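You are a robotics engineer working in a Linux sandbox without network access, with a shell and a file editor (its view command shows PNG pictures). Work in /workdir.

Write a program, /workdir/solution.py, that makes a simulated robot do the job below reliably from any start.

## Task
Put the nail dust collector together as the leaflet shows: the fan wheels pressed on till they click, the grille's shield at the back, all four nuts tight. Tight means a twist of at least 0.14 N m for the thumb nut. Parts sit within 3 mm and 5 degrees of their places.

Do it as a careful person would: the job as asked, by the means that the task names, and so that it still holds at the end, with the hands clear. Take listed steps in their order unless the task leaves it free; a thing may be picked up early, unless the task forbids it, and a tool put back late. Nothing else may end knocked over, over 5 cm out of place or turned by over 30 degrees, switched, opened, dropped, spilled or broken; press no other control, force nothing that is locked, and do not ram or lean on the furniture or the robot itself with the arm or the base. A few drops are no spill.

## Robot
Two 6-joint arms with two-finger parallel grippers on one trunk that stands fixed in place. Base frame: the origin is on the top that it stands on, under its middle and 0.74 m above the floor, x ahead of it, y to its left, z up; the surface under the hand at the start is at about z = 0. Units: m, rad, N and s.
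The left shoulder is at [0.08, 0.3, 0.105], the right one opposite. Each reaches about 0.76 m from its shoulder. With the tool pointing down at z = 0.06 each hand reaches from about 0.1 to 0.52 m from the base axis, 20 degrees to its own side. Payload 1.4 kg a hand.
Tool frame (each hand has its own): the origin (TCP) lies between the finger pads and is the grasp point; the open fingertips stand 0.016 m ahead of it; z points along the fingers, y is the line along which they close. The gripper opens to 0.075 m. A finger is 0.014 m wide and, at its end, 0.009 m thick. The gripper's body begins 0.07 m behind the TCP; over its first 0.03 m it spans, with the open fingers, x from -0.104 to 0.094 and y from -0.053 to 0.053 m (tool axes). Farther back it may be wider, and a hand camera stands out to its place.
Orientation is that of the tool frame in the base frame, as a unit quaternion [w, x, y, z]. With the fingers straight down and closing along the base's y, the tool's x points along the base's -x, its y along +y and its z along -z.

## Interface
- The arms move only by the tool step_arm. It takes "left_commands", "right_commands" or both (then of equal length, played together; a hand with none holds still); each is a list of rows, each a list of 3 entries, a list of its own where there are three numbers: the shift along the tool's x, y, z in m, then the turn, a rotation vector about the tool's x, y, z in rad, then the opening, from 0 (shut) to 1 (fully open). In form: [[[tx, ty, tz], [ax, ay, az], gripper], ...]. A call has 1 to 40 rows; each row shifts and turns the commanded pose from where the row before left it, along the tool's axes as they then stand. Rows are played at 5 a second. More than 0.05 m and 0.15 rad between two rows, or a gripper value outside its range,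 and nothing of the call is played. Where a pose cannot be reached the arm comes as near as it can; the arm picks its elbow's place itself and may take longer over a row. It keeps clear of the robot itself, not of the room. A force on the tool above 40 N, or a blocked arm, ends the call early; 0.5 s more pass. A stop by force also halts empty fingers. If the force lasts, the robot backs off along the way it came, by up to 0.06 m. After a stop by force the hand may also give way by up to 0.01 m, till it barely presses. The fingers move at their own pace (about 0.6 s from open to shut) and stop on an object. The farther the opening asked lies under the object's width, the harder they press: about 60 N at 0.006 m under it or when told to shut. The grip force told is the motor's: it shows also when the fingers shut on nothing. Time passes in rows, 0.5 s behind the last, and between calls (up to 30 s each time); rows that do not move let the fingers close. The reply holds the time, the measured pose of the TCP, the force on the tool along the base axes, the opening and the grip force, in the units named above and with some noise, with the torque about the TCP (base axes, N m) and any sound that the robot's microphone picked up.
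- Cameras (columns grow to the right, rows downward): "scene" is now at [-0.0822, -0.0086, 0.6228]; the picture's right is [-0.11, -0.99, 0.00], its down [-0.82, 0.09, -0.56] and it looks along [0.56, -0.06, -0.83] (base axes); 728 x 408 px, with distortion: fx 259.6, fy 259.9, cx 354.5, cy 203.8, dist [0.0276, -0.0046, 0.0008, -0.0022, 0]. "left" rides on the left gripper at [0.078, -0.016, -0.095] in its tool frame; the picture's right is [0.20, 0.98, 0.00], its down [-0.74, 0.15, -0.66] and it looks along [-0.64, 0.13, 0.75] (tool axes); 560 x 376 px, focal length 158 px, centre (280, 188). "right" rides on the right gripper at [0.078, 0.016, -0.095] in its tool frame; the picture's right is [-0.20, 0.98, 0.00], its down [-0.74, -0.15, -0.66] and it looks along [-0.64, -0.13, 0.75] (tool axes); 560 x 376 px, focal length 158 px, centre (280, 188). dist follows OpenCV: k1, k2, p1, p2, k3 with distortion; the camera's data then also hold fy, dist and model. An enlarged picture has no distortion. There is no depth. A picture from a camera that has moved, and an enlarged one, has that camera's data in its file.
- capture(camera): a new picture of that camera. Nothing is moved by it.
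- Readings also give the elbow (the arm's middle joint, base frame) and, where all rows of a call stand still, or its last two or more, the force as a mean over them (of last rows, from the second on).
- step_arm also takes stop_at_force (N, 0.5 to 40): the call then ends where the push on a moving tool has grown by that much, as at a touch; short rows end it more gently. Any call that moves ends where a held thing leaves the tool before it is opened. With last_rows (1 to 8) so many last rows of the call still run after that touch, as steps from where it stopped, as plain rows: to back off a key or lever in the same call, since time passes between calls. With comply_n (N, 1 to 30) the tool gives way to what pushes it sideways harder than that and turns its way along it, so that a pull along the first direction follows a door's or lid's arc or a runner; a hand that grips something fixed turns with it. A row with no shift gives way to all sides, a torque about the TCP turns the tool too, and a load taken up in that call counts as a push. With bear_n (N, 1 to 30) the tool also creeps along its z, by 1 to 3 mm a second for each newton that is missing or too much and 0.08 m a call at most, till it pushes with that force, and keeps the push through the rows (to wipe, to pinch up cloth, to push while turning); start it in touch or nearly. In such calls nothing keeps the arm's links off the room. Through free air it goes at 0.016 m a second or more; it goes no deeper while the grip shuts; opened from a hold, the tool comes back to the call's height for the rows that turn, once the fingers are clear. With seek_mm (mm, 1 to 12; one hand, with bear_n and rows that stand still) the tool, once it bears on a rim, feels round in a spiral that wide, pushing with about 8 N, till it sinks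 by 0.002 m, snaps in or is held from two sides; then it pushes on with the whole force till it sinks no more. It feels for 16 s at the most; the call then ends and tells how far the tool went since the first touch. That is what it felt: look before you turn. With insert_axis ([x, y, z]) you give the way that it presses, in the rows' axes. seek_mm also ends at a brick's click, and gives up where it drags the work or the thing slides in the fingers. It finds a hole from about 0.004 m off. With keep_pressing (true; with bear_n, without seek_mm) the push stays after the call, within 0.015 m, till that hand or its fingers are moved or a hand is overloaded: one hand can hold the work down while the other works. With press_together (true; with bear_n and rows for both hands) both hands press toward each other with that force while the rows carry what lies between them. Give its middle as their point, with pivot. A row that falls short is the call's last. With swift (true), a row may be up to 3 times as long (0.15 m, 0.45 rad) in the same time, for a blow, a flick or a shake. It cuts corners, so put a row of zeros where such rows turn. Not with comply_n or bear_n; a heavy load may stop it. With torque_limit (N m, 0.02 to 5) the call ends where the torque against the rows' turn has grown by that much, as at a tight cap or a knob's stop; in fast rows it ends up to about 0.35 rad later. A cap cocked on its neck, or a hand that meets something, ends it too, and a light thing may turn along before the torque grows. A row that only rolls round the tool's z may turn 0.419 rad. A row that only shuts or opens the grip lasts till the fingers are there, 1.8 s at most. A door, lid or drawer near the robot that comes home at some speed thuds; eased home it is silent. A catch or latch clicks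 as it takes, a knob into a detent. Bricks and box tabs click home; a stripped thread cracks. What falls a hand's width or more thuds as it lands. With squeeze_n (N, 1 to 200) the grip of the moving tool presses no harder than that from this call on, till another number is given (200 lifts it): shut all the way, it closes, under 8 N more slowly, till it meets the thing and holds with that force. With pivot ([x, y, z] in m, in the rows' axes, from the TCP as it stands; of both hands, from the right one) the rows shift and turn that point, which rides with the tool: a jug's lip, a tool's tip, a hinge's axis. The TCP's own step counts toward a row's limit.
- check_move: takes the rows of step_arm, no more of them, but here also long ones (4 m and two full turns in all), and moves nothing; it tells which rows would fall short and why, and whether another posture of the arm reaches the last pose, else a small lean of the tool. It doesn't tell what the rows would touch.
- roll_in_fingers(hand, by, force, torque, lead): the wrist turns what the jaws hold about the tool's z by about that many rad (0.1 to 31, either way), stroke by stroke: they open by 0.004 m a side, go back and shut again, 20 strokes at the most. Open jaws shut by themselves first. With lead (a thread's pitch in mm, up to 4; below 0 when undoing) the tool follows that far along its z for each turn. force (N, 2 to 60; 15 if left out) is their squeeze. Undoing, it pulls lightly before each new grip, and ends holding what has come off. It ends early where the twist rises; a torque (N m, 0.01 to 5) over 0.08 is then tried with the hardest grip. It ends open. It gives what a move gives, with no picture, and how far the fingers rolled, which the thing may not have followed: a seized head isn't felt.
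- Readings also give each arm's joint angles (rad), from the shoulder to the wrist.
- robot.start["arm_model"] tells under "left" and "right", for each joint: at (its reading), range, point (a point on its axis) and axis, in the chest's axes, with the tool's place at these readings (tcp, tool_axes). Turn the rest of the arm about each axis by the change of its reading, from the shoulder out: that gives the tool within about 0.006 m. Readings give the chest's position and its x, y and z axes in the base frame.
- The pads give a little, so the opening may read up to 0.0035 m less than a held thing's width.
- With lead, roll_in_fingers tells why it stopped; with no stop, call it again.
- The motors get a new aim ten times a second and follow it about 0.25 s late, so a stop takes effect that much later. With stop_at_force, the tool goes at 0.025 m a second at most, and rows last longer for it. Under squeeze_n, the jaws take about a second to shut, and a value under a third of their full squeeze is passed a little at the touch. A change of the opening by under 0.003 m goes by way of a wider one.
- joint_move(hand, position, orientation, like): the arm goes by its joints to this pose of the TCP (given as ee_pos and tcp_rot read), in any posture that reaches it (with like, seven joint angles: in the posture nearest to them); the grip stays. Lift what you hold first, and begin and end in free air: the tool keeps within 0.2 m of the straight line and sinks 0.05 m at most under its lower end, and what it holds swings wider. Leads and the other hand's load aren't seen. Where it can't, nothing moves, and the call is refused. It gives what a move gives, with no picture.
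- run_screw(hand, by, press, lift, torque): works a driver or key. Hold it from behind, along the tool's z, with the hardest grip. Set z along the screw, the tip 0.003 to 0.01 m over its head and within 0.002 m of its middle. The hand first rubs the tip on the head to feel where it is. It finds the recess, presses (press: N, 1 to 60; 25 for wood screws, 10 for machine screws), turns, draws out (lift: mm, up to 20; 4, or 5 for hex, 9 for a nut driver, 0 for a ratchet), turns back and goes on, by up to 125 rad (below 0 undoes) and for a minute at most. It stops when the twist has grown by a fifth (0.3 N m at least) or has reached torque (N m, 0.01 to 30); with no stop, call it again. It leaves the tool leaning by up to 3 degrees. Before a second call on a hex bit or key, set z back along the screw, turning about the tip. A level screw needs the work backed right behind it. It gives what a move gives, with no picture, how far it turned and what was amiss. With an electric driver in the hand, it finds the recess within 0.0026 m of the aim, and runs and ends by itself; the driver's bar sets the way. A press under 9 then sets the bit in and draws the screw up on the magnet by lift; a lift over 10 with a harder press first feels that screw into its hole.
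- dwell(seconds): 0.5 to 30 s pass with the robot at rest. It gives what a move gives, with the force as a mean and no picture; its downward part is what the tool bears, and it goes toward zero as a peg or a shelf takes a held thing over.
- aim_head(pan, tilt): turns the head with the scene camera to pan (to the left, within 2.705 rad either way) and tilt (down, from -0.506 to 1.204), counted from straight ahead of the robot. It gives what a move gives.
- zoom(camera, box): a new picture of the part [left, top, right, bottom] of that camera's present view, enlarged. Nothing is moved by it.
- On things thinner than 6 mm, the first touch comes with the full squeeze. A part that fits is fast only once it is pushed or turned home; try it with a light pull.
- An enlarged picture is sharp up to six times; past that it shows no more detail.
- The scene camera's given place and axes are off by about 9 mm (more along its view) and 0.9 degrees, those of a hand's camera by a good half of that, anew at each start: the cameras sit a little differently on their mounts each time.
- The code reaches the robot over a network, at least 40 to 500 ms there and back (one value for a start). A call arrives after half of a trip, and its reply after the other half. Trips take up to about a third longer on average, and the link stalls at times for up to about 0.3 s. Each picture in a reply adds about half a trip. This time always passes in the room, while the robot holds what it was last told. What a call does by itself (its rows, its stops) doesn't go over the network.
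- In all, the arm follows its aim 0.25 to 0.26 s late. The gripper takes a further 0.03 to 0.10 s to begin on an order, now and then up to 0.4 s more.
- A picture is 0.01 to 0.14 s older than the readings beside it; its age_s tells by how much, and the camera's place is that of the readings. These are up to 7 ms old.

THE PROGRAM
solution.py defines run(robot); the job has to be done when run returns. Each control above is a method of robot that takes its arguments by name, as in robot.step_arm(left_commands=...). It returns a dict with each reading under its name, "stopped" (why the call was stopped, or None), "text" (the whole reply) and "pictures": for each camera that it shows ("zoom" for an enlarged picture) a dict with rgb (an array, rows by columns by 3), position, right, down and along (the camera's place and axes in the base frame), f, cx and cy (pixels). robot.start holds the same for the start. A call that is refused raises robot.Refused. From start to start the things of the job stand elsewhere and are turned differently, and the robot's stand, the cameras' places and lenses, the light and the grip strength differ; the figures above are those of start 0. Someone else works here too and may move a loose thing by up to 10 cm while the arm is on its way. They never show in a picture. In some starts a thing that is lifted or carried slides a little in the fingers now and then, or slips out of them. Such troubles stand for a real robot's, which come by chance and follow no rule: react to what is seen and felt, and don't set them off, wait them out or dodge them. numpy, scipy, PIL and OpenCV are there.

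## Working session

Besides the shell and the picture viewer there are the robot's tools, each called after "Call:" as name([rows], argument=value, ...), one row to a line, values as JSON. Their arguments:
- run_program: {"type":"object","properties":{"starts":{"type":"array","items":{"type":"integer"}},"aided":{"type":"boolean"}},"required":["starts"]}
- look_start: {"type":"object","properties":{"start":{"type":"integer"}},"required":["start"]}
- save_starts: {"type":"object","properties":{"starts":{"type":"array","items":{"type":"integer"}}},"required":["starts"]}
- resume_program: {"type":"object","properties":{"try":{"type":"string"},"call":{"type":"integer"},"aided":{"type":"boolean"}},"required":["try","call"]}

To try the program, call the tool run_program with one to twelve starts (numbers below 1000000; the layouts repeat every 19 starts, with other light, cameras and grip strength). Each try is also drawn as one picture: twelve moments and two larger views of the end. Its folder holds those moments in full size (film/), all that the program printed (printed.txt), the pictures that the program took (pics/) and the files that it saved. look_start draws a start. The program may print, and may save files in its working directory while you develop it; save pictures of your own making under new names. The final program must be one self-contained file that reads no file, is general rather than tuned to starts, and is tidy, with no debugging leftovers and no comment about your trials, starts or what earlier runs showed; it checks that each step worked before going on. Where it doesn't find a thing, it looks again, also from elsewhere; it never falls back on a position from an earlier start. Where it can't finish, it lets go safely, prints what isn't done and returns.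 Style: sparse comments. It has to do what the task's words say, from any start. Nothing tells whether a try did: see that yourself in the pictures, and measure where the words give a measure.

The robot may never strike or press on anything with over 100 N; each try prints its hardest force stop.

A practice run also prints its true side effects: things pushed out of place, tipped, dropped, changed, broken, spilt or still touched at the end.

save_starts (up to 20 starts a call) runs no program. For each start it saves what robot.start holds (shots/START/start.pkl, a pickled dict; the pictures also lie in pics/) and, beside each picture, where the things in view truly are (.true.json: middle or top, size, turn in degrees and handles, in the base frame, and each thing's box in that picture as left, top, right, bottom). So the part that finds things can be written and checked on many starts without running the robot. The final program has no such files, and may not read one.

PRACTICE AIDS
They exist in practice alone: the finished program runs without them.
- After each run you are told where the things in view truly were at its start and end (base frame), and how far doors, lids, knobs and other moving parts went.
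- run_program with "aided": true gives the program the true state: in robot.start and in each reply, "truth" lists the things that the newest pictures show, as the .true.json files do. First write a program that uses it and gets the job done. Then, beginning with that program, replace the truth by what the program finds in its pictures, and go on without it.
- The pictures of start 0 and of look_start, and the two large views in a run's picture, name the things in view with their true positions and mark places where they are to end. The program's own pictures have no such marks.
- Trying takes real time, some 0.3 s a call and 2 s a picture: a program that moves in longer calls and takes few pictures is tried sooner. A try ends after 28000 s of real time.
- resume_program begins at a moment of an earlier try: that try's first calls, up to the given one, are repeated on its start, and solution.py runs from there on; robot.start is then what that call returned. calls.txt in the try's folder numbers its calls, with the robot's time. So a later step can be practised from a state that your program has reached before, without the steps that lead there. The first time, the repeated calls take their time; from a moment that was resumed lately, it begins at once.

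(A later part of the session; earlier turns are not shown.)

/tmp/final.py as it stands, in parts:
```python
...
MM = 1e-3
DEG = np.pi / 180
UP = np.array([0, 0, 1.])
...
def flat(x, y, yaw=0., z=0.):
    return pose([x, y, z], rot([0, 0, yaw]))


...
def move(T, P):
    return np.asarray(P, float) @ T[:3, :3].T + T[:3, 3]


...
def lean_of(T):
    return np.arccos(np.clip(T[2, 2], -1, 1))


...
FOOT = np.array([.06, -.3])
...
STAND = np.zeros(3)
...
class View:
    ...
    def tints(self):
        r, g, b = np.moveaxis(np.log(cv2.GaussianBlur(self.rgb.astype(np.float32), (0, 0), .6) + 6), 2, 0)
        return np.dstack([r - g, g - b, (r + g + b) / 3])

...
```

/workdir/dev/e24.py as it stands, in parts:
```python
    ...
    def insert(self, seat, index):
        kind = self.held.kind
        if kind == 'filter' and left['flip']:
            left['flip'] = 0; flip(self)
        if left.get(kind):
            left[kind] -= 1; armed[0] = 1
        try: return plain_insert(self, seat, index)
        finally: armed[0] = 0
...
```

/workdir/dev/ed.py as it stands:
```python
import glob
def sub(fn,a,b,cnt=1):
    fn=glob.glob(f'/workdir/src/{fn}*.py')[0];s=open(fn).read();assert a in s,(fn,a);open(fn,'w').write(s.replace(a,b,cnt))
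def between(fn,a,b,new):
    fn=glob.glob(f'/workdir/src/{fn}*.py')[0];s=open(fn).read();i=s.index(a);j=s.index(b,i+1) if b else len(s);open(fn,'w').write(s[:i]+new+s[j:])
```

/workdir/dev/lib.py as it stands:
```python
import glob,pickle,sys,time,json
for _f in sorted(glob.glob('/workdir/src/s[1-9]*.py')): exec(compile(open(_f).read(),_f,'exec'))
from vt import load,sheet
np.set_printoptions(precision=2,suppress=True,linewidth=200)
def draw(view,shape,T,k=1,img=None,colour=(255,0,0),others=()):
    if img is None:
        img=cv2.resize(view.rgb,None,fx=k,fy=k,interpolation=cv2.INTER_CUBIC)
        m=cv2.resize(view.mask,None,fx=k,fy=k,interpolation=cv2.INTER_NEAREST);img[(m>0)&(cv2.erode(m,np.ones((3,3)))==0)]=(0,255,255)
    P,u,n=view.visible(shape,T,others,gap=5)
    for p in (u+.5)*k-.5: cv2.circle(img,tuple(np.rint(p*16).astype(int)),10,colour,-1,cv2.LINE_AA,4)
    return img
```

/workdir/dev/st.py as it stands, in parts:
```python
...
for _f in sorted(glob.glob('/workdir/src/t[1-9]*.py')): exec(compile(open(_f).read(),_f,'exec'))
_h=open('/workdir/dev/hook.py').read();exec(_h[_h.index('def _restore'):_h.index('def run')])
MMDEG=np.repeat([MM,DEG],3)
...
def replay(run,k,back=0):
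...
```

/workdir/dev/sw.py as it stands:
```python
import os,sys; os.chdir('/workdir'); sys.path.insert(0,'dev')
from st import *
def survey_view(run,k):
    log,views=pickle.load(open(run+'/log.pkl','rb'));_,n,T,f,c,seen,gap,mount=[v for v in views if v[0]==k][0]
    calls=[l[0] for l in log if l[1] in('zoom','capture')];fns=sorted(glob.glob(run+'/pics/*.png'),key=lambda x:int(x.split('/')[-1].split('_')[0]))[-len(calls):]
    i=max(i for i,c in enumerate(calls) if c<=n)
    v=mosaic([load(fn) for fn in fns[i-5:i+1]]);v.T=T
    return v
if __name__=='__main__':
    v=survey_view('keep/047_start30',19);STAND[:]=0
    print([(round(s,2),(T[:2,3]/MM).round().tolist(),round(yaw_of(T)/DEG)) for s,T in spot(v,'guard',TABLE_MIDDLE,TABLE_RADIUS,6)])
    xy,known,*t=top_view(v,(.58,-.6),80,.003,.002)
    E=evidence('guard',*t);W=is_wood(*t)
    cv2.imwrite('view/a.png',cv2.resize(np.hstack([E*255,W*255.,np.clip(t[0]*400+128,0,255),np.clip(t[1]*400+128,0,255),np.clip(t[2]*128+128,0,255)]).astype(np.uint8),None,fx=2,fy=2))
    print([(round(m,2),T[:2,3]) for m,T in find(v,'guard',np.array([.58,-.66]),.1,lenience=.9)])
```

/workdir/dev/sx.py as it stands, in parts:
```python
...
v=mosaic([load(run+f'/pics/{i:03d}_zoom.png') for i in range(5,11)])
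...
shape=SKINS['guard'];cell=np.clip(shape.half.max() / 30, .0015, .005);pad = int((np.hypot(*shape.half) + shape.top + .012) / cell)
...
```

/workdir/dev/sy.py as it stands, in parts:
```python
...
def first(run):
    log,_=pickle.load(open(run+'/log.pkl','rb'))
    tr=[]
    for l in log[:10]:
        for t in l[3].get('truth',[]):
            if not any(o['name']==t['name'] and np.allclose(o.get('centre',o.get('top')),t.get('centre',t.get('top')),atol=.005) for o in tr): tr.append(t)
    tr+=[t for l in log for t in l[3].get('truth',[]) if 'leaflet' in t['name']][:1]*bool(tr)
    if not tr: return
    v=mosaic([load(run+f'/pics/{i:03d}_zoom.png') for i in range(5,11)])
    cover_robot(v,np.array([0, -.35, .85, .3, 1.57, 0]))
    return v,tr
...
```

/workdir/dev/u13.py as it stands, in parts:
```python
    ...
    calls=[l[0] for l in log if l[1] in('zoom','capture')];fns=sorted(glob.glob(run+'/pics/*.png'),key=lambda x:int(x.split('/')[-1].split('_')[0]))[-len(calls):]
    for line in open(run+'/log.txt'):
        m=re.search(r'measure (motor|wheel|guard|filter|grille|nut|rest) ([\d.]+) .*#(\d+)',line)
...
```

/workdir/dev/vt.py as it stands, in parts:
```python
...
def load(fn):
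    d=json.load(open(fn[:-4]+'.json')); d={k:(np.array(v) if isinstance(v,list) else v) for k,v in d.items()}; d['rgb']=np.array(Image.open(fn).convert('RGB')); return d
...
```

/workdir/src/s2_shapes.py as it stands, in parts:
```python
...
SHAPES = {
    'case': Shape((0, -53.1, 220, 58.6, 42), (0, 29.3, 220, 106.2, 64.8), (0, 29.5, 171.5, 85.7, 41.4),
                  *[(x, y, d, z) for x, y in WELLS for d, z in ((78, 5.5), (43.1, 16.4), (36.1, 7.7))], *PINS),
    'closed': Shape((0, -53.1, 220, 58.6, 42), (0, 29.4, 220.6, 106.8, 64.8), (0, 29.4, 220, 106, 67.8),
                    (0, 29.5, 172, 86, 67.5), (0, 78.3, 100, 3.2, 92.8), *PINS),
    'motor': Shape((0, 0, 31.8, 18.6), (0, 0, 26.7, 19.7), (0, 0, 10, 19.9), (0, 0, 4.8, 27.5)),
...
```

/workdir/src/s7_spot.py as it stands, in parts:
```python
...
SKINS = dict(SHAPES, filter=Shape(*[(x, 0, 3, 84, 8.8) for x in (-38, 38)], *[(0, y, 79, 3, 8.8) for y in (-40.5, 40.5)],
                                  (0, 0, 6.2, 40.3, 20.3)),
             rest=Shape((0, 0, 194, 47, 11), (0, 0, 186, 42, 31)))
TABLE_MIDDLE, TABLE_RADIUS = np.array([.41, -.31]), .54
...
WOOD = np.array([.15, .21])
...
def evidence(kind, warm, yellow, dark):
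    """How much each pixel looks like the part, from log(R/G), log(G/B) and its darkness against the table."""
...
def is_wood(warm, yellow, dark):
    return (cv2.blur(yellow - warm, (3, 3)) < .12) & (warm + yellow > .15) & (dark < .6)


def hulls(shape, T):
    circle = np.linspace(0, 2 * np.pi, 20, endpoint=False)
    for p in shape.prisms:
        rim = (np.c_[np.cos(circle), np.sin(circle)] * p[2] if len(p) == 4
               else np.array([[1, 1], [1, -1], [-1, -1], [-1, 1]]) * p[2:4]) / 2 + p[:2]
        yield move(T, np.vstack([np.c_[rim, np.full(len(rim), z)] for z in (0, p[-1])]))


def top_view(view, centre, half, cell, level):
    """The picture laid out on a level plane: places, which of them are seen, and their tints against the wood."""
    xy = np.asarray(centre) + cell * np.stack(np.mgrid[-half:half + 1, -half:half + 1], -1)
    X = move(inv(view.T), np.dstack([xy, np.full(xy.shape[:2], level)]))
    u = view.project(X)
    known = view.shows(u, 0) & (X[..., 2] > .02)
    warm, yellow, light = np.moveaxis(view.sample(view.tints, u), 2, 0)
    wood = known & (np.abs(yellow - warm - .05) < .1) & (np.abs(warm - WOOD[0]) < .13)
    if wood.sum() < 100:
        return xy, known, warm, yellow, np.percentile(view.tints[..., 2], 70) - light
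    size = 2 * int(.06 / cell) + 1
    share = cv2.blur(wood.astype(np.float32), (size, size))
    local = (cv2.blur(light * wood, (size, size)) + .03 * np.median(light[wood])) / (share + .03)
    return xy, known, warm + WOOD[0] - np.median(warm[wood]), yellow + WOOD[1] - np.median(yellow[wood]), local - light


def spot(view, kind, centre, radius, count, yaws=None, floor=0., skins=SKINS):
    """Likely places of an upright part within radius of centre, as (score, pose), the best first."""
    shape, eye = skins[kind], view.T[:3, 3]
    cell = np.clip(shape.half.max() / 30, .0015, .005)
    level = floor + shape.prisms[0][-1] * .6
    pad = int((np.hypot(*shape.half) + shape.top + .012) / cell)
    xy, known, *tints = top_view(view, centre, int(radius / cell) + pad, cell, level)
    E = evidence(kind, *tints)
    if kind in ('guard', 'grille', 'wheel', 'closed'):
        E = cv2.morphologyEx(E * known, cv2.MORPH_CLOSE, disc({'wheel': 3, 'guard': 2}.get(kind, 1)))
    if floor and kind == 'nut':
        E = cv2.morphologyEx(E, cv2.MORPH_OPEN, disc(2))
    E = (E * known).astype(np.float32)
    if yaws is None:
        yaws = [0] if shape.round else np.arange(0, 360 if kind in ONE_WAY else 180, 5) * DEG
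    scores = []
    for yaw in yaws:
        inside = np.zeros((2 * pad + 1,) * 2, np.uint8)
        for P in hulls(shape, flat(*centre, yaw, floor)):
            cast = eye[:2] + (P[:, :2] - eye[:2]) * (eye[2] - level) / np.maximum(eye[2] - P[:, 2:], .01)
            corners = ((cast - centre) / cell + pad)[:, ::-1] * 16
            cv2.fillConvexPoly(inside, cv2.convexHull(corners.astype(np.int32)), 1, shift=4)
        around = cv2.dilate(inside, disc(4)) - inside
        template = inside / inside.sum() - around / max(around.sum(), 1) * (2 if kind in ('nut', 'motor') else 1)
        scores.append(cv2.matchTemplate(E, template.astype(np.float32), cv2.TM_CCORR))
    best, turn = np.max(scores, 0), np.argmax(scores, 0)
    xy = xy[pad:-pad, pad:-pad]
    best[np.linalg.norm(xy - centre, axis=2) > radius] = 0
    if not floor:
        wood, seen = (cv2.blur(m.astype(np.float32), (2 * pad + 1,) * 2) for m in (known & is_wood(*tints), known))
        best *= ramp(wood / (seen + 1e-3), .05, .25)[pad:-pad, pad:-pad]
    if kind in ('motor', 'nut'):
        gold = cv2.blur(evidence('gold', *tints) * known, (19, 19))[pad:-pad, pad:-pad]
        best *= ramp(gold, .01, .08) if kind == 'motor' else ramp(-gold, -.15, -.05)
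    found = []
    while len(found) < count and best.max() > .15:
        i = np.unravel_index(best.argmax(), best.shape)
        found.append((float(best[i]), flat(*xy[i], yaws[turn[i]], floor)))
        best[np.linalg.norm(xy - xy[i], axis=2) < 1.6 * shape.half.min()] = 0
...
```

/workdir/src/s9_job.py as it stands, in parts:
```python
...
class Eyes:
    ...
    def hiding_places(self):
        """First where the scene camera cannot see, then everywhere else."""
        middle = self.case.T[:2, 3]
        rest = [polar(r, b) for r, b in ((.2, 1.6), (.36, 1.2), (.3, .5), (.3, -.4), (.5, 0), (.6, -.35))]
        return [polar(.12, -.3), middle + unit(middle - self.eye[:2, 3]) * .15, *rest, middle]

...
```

View /workdir/view/a.png

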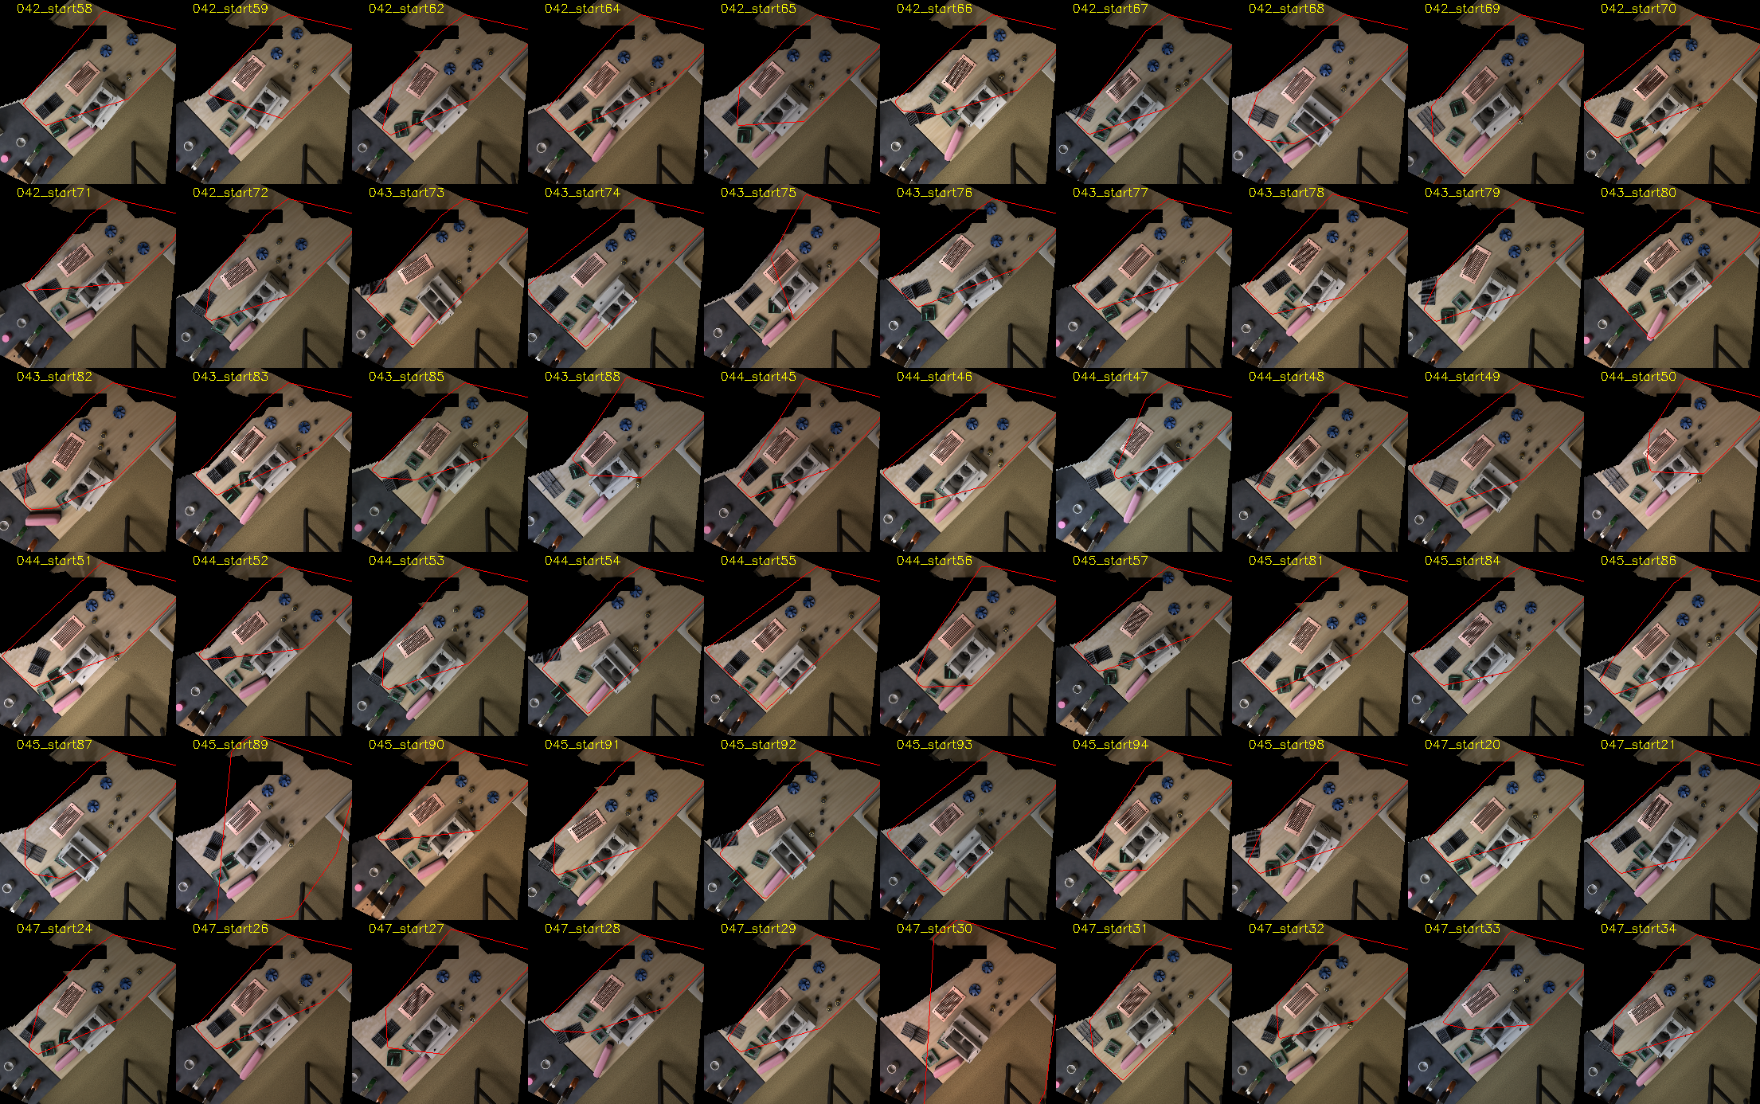

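```bash
cd /workdir; cat > dev/sz.py <<'E'
import os,sys; os.chdir('/workdir'); sys.path.insert(0,'dev')
from sw import *
out=pickle.load(open('/tmp/tops.pkl','rb'))
rows=[]
for run,tr,known,t,xy,rgb,tab in out:
    r,g,b=np.moveaxis(np.log(cv2.GaussianBlur(rgb.astype(np.float32),(0,0),.6)+6),2,0);w,y=r-g,g-b
    def med(c,rad):
        m=known&(np.linalg.norm(xy-c,axis=2)<rad);return np.median(w[m]),np.median((y-w)[m])
    t=np.float32(t);W=is_wood(*t)&known
    gate=[]
    for o in tr:
        if np.linalg.norm(np.array(o['centre'][:2])-TABLE_MIDDLE)<.54 and any(k in o['name'] for k in('filter','guard','rest','grille')):
            m=known&(np.abs(xy-o['centre'][:2]).max(2)<max(o['size'][:2])*.56+.035);gate.append((W[m].mean(),o['name'][-5:]))
    rows.append((run[5:],*med((.15,-.05),.1),*med((.48,-.58),.05),*med((.75,-.1),.1),*min(gate)))
for r in sorted(rows,key=lambda r:r[2]): print(r[0],*[f'{x:.2f}' for x in r[1:8]],r[8])
E
python3 dev/sz.py | awk 'NR<=14 || NR>=50 || $8<0.25'
```

```text
047_start30 0.27 0.00 0.20 -0.07 0.25 0.12 0.04 guard
045_start89 0.16 0.03 0.08 -0.07 0.15 0.13 0.32 guard
044_start45 0.20 0.03 0.12 -0.06 0.19 0.15 0.44 ilter
047_start27 0.17 0.04 0.13 -0.02 0.16 0.15 0.29 ilter
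044_start50 0.17 0.04 0.10 -0.02 0.16 0.15 0.34 guard
043_start75 0.17 0.04 0.09 -0.03 0.16 0.16 0.41 ilter
044_start51 0.17 0.05 0.07 -0.05 0.16 0.17 0.35 ilter
043_start83 0.17 0.05 0.06 -0.05 0.16 0.17 0.35 ilter
042_start68 0.14 0.05 0.09 -0.01 0.13 0.16 0.42 ilter
047_start26 0.17 0.05 0.06 -0.07 0.16 0.16 0.32 ilter
045_start98 0.15 0.06 0.11 0.02 0.14 0.17 0.43 ilter
043_start88 0.10 0.06 -0.02 0.03 0.09 0.16 0.45 guard
047_start28 0.15 0.06 0.08 -0.00 0.13 0.17 0.50 ilter
044_start56 0.16 0.06 0.07 -0.03 0.15 0.18 0.43 ilter
043_start73 0.18 0.08 0.13 0.01 0.17 0.19 0.21 ilter
045_start81 0.16 0.10 0.09 0.01 0.15 0.21 0.51  rest
043_start79 0.12 0.10 0.08 0.04 0.11 0.21 0.42 ilter
047_start24 0.11 0.10 0.07 0.04 0.11 0.21 0.43  rest
047_start31 0.14 0.10 0.08 0.03 0.12 0.21 0.42 guard
042_start70 0.18 0.10 0.10 0.01 0.16 0.21 0.38 ilter
047_start34 0.10 0.10 0.05 0.01 0.09 0.21 0.37  rest
044_start48 0.13 0.11 0.08 0.05 0.12 0.21 0.41 guard
044_start53 0.12 0.11 0.06 0.02 0.10 0.22 0.38 ilter
047_start20 0.10 0.11 0.02 0.04 0.09 0.23 0.40  rest
047_start32 0.16 0.11 0.00 -0.01 0.14 0.22 0.31 ilter
043_start85 0.11 0.14 0.05 0.09 0.10 0.26 0.51 guard
```

```bash
cd /workdir; cat > /tmp/p.py <<'E'
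import sys; sys.path.insert(0,'/workdir/dev')
from ed import *
sub('s7',"""    wood = known & (np.abs(yellow - warm - .05) < .1) & (np.abs(warm - WOOD[0]) < .13)
""","""    hue = yellow - warm
    wood = known & (np.abs(hue - .075) < .125) & (np.abs(warm - .17) < .15)
    # The carpet is a little yellower than the table round the arm's foot.
    close = wood & (np.linalg.norm(xy - FOOT, axis=2) < .36)
    wood &= hue < (np.median(hue[close]) if close.sum() > 100 else .1) + .05
""")
sub('s7',"""        wood, seen = (cv2.blur(m.astype(np.float32), (2 * pad + 1,) * 2) for m in (known & is_wood(*tints), known))
""","""        glare = (tints[2] < -.1) & (not shape.round)
        wood, seen = (cv2.blur(m.astype(np.float32), (2 * pad + 1,) * 2) for m in (known & (is_wood(*tints) | glare), known))
""")
sub('s9',"(.5, 0), (.6, -.35))]","(.5, 0), (.6, -.3), (.6, -.6))]")
E
python3 /tmp/p.py; python3 dev/sx.py keep/047_start30 | tail -3; python3 dev/sy.py | tail -1; cat > dev/u30.py <<'E'
import os,sys,re; os.chdir('/workdir'); sys.path.insert(0,'dev')
from st import *
NAME=dict(filter='filter',guard='guard',grille='grille',wheel='wheel',motor='motor',nut='nut',rest='rest')
data=[]
for run in sorted(glob.glob('keep/04[4567]*')):
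    if not os.path.exists(run+'/log.pkl'): continue
    L=[l for l in open(run+'/log.txt') if ' examine ' in l and '#' in l]
    if not L: continue
    log,views=pickle.load(open(run+'/log.pkl','rb'))
    for a,b in zip(L[::2],L[1::2]):
        ks=[int(l.split('#')[1]) for l in (a,b)];kind=a.split()[3];q=float(a.split()[4])
        if ks[1]!=ks[0]+1: continue
        try: S=[replay(run,k,bk) for k,bk in zip(ks,(1,0))]
        except Exception as e: print(run,ks,e);continue
        T=S[1][0].T@S[1][1];mid=move(T,SHAPES[kind].top/2*UP)
        n=[v for v in views if v[0]==ks[1]][0][1]
        tr=[t for l in log if n-12<=l[0]<=n for t in l[3].get('truth',[]) if t['name'].endswith(kind)]
        d=min([np.linalg.norm(np.array(t['centre'])-mid) for t in tr],default=-.001)
        data.append((run,ks,kind,q,T,d,[(dict(rgb=s[0].rgb,f=s[0].f,centre=s[0].centre,T=s[0].T,mask=s[0].mask)) for s in S]))
pickle.dump(data,open('/tmp/exam.pkl','wb'));print(len(data))
E
python3 dev/u30.py
```

```text
[(0.89, [585.0, -658.0], 65), (0.49, [772.0, -672.0], 40), (0.44, [693.0, -751.0], 50), (0.38, [614.0, -595.0], 65), (0.35, [554.0, -720.0], 65), (0.32, [642.0, -796.0], 40)]
[(np.float64(0.69), array([ 0.58, -0.66, -0.  ]), np.float64(65.22338310363823))]
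[np.float64(0.06), np.float64(0.01), np.float32(0.9), np.float32(1.0)]
60
192
```

View /workdir/view/a.png

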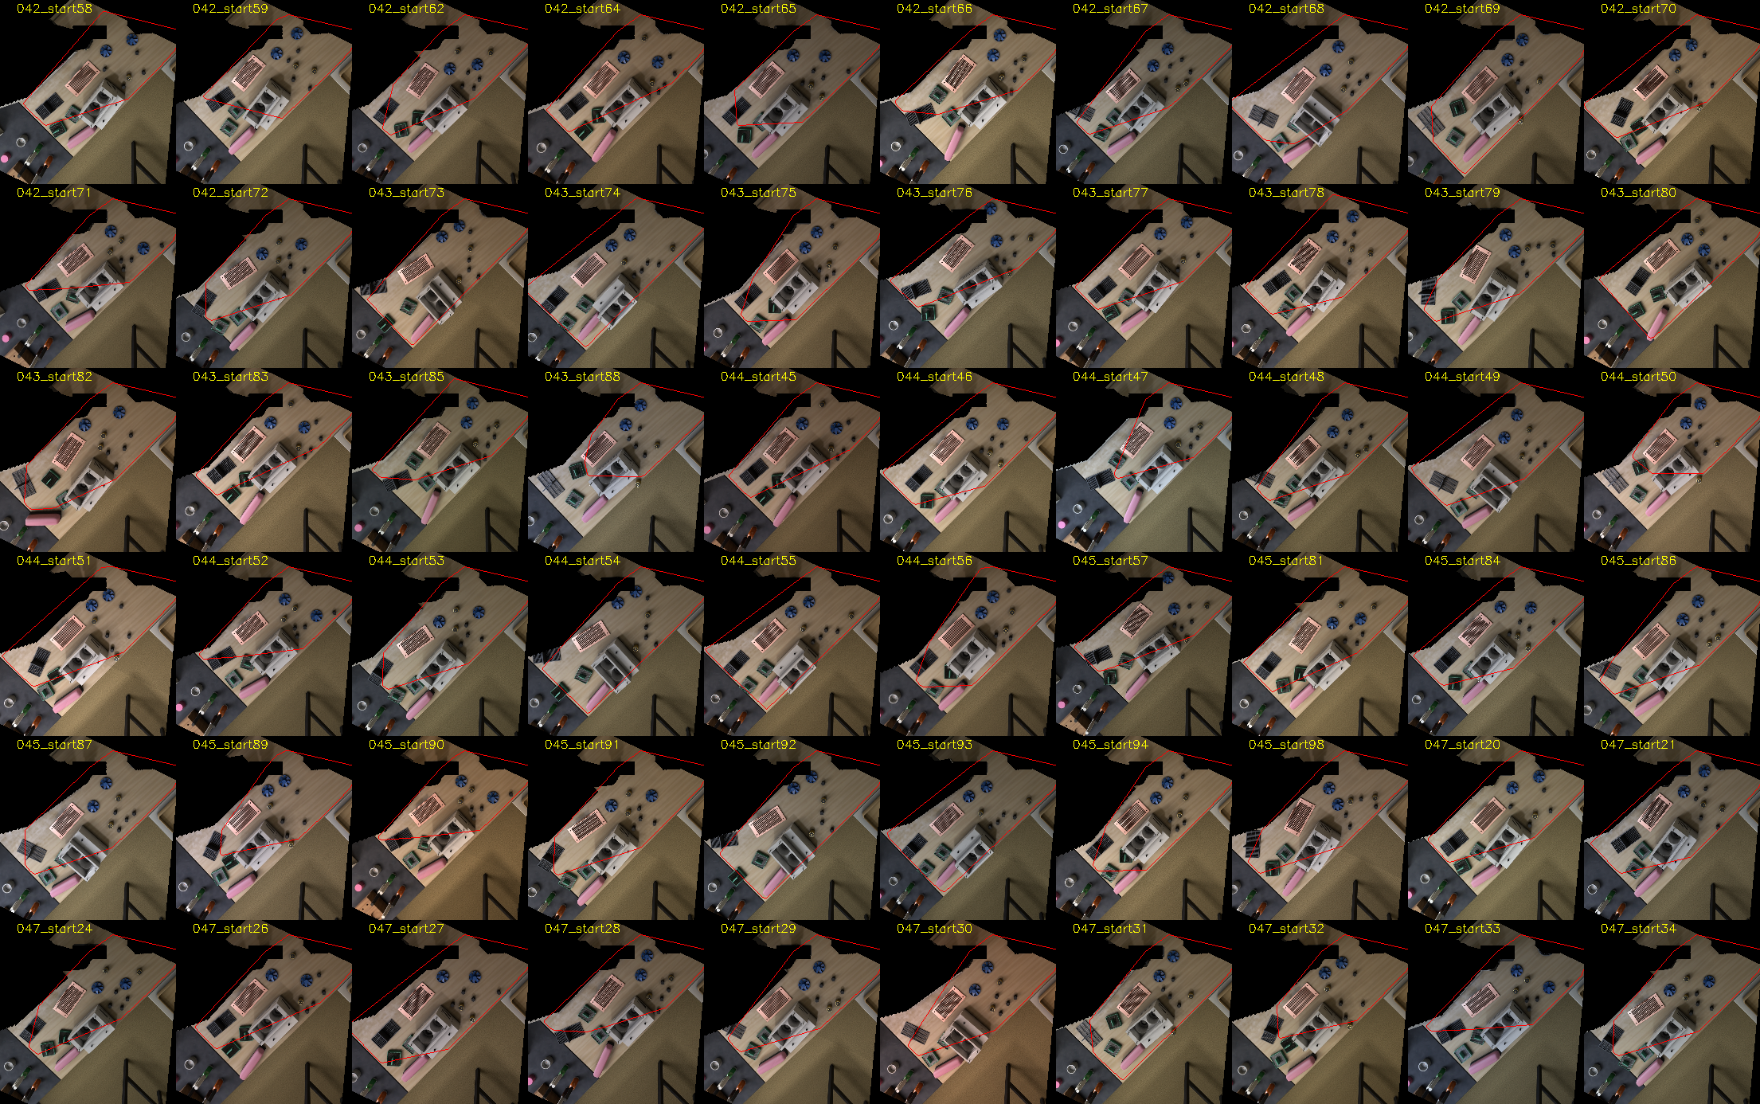

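```bash
cd /workdir; cat > /tmp/p.py <<'E'
import sys; sys.path.insert(0,'/workdir/dev')
from ed import *
sub('s7',"""        inside = np.zeros((2 * pad + 1,) * 2, np.uint8)
        for P in hulls(shape, flat(*centre, yaw, floor)):
            cast = eye[:2] + (P[:, :2] - eye[:2]) * (eye[2] - level) / np.maximum(eye[2] - P[:, 2:], .01)
            corners = ((cast - centre) / cell + pad)[:, ::-1] * 16
            cv2.fillConvexPoly(inside, cv2.convexHull(corners.astype(np.int32)), 1, shift=4)
""","""        inside = shadow(view, shape, flat(*centre, yaw, floor), centre, pad, cell, level)
""")
sub('s7',"""    shape, eye = skins[kind], view.T[:3, 3]
    cell =""","""    shape = skins[kind]
    cell =""")
sub('s7',"""def spot(view,""",'''def shadow(view, shape, T, centre, half, cell, level):
    """The cells of such a top view that a shape covers."""
    eye, covered = view.T[:3, 3], np.zeros((2 * half + 1,) * 2, np.uint8)
    for P in hulls(shape, T):
        cast = eye[:2] + (P[:, :2] - eye[:2]) * (eye[2] - level) / np.maximum(eye[2] - P[:, 2:], .01)
        corners = ((cast - centre) / cell + half)[:, ::-1] * 16
        cv2.fillConvexPoly(covered, cv2.convexHull(corners.astype(np.int32)), 1, shift=4)
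    return covered


def likeness(view, kind, T):
    """How much of a part's silhouette has its colour."""
    plane = T[:2, 3], 100, .002, T[2, 3]
    _, known, *tints = top_view(view, *plane)
    covered = shadow(view, SKINS[kind], T, *plane) * known
    return (evidence(kind, *tints) * covered).sum() / (covered.sum() + 1)


def spot(view,''')
E
python3 /tmp/p.py; cat > dev/u31.py <<'E'
import os,sys,re; os.chdir('/workdir'); sys.path.insert(0,'dev')
from st import *
data=pickle.load(open('/tmp/exam.pkl','rb'));STAND[:]=0
def mk(d):
    v=object.__new__(View);v.__dict__.update(d);v.size=np.array(v.rgb.shape[1::-1]);v.log=np.log(cv2.GaussianBlur(v.rgb.astype(np.float32),(0,0),.7)+40);return v
if __name__=='__main__':
  rows=[]
  for run,ks,kind,q,T,d,S in data:
    if q<.4: continue
    rows.append((kind,np.mean([likeness(mk(s),kind,T) for s in S]),run[5:],ks[0],q,round(d/MM),round(T[2,3]/MM),round(lean_of(T)/DEG)))
  for kind in ('guard','filter','grille','wheel','rest','motor','nut'):
    print(kind,'; '.join(f"{r[1]:.2f} q{r[4]:.2f} d{r[5]}"+(f" z{r[6]} l{r[7]} {r[2][:3]}_{r[2][9:]}#{r[3]}" if kind not in('nut','motor') or r[1]<.5 else '') for r in sorted(rows,key=lambda r:r[1]) if r[0]==kind and (kind not in('nut','motor') or r[1]<.7)))
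E
python3 dev/u31.py
```

```text
guard 0.26 q0.66 d704 z94 l165 047_30#35; 0.31 q0.51 d699 z43 l0 047_30#31; 0.33 q0.55 d700 z42 l1 047_30#29; 0.54 q0.82 d4 z-3 l1 047_20#19; 0.68 q0.82 d3 z-2 l1 047_26#25; 0.72 q0.72 d4 z7 l8 047_33#24; 0.72 q0.76 d2 z15 l12 047_27#27; 0.74 q0.70 d2 z16 l12 047_27#25; 0.74 q0.84 d3 z8 l6 047_34#50; 0.75 q0.83 d3 z8 l7 047_24#25; 0.75 q0.90 d3 z-2 l0 047_27#30
filter 0.00 q0.60 d155 z45 l3 047_31#30; 0.00 q0.47 d525 z67 l3 047_33#51; 0.00 q0.50 d534 z58 l0 047_33#56; 0.00 q0.63 d525 z43 l3 047_33#60; 0.00 q0.56 d620 z43 l1 047_24#50; 0.00 q0.61 d155 z48 l0 047_31#34; 0.00 q0.62 d620 z48 l3 047_24#54; 0.00 q0.60 d134 z51 l3 047_34#79; 0.00 q0.61 d618 z45 l3 047_24#46; 0.00 q0.63 d131 z41 l6 047_34#75; 0.00 q0.64 d153 z39 l1 047_31#38; 0.00 q0.63 d133 z48 l6 047_34#71; 0.26 q0.65 d-1 z67 l1 046_105#162; 0.57 q0.42 d-1 z22 l17 046_105#105; 0.57 q0.72 d-1 z64 l2 046_117#92; 0.59 q0.78 d3 z-2 l3 047_20#35; 0.60 q0.78 d-1 z-1 l2 046_117#95; 0.60 q0.81 d3 z-2 l2 047_26#47; 0.61 q0.71 d-1 z61 l14 046_105#98; 0.62 q0.76 d4 z2 l1 047_32#78; 0.62 q0.63 d3 z73 l10 047_20#32; 0.62 q0.88 d2 z0 l0 047_27#51; 0.63 q0.69 d4 z3 l1 047_32#43; 0.67 q0.77 d4 z68 l3 047_26#44; 0.67 q0.40 d-1 z18 l18 046_105#183; 0.75 q0.40 d-1 z18 l22 046_105#117; 0.79 q0.45 d-1 z14 l18 046_105#147
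grille 0.04 q0.65 d131 z63 l1 047_26#72; 0.07 q0.59 d126 z60 l3 047_26#64; 0.08 q0.63 d129 z63 l1 047_26#68; 0.37 q0.47 d33 z85 l166 047_32#102; 0.39 q0.50 d28 z79 l169 047_32#100; 0.68 q0.58 d5 z30 l39 047_32#106; 0.72 q0.81 d3 z-2 l1 047_20#55; 0.72 q0.89 d2 z15 l1 047_27#79; 0.73 q0.72 d5 z32 l40 047_32#109; 0.74 q0.88 d2 z8 l6 047_27#82; 0.80 q0.69 d2 z75 l4 047_20#52
wheel 0.00 q0.51 d89 z22 l2 047_21#29; 0.00 q0.53 d95 z15 l4 047_21#34; 0.00 q0.49 d96 z13 l4 047_21#38; 0.43 q0.59 d42 z47 l3 044_45#39; 0.44 q0.62 d44 z50 l2 044_45#19; 0.44 q0.57 d41 z47 l2 044_45#24; 0.46 q0.61 d42 z48 l3 044_45#31; 0.49 q0.54 d45 z51 l13 044_45#35; 0.73 q0.66 d4 z26 l2 047_34#31; 0.79 q0.80 d3 z39 l3 047_28#29; 0.80 q0.86 d3 z-3 l1 047_34#26; 0.80 q0.86 d3 z-3 l1 047_34#34; 0.80 q0.89 d5 z-5 l2 047_28#32; 0.80 q0.88 d5 z-1 l2 047_28#36; 0.82 q0.78 d5 z1 l1 047_26#13; 0.82 q0.77 d1 z-1 l2 045_57#16; 0.83 q0.72 d3 z54 l25 045_57#13
rest 0.88 q0.71 d6 z18 l7 047_27#103; 0.89 q0.64 d5 z1 l4 047_20#78; 0.91 q0.69 d2 z2 l5 047_27#106; 0.93 q0.88 d4 z27 l18 047_20#75
motor 0.61 q0.50 d5; 0.67 q0.72 d7; 0.68 q0.76 d7; 0.70 q0.86 d4; 0.70 q0.64 d5
nut 0.43 q0.44 d95 z23 l106 044_56#57; 0.49 q0.43 d96 z27 l40 044_47#81; 0.50 q0.41 d71 z29 l46 044_47#92; 0.52 q0.43 d126; 0.53 q0.42 d123; 0.53 q0.43 d125; 0.55 q0.40 d80; 0.56 q0.43 d129; 0.56 q0.44 d103; 0.57 q0.41 d105; 0.58 q0.42 d116; 0.60 q0.41 d88; 0.62 q0.55 d9; 0.63 q0.61 d8; 0.64 q0.53 d90; 0.65 q0.75 d6; 0.66 q0.63 d3; 0.67 q0.61 d2; 0.67 q0.69 d4; 0.68 q0.42 d106; 0.68 q0.70 d3; 0.68 q0.78 d5; 0.69 q0.46 d126
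```

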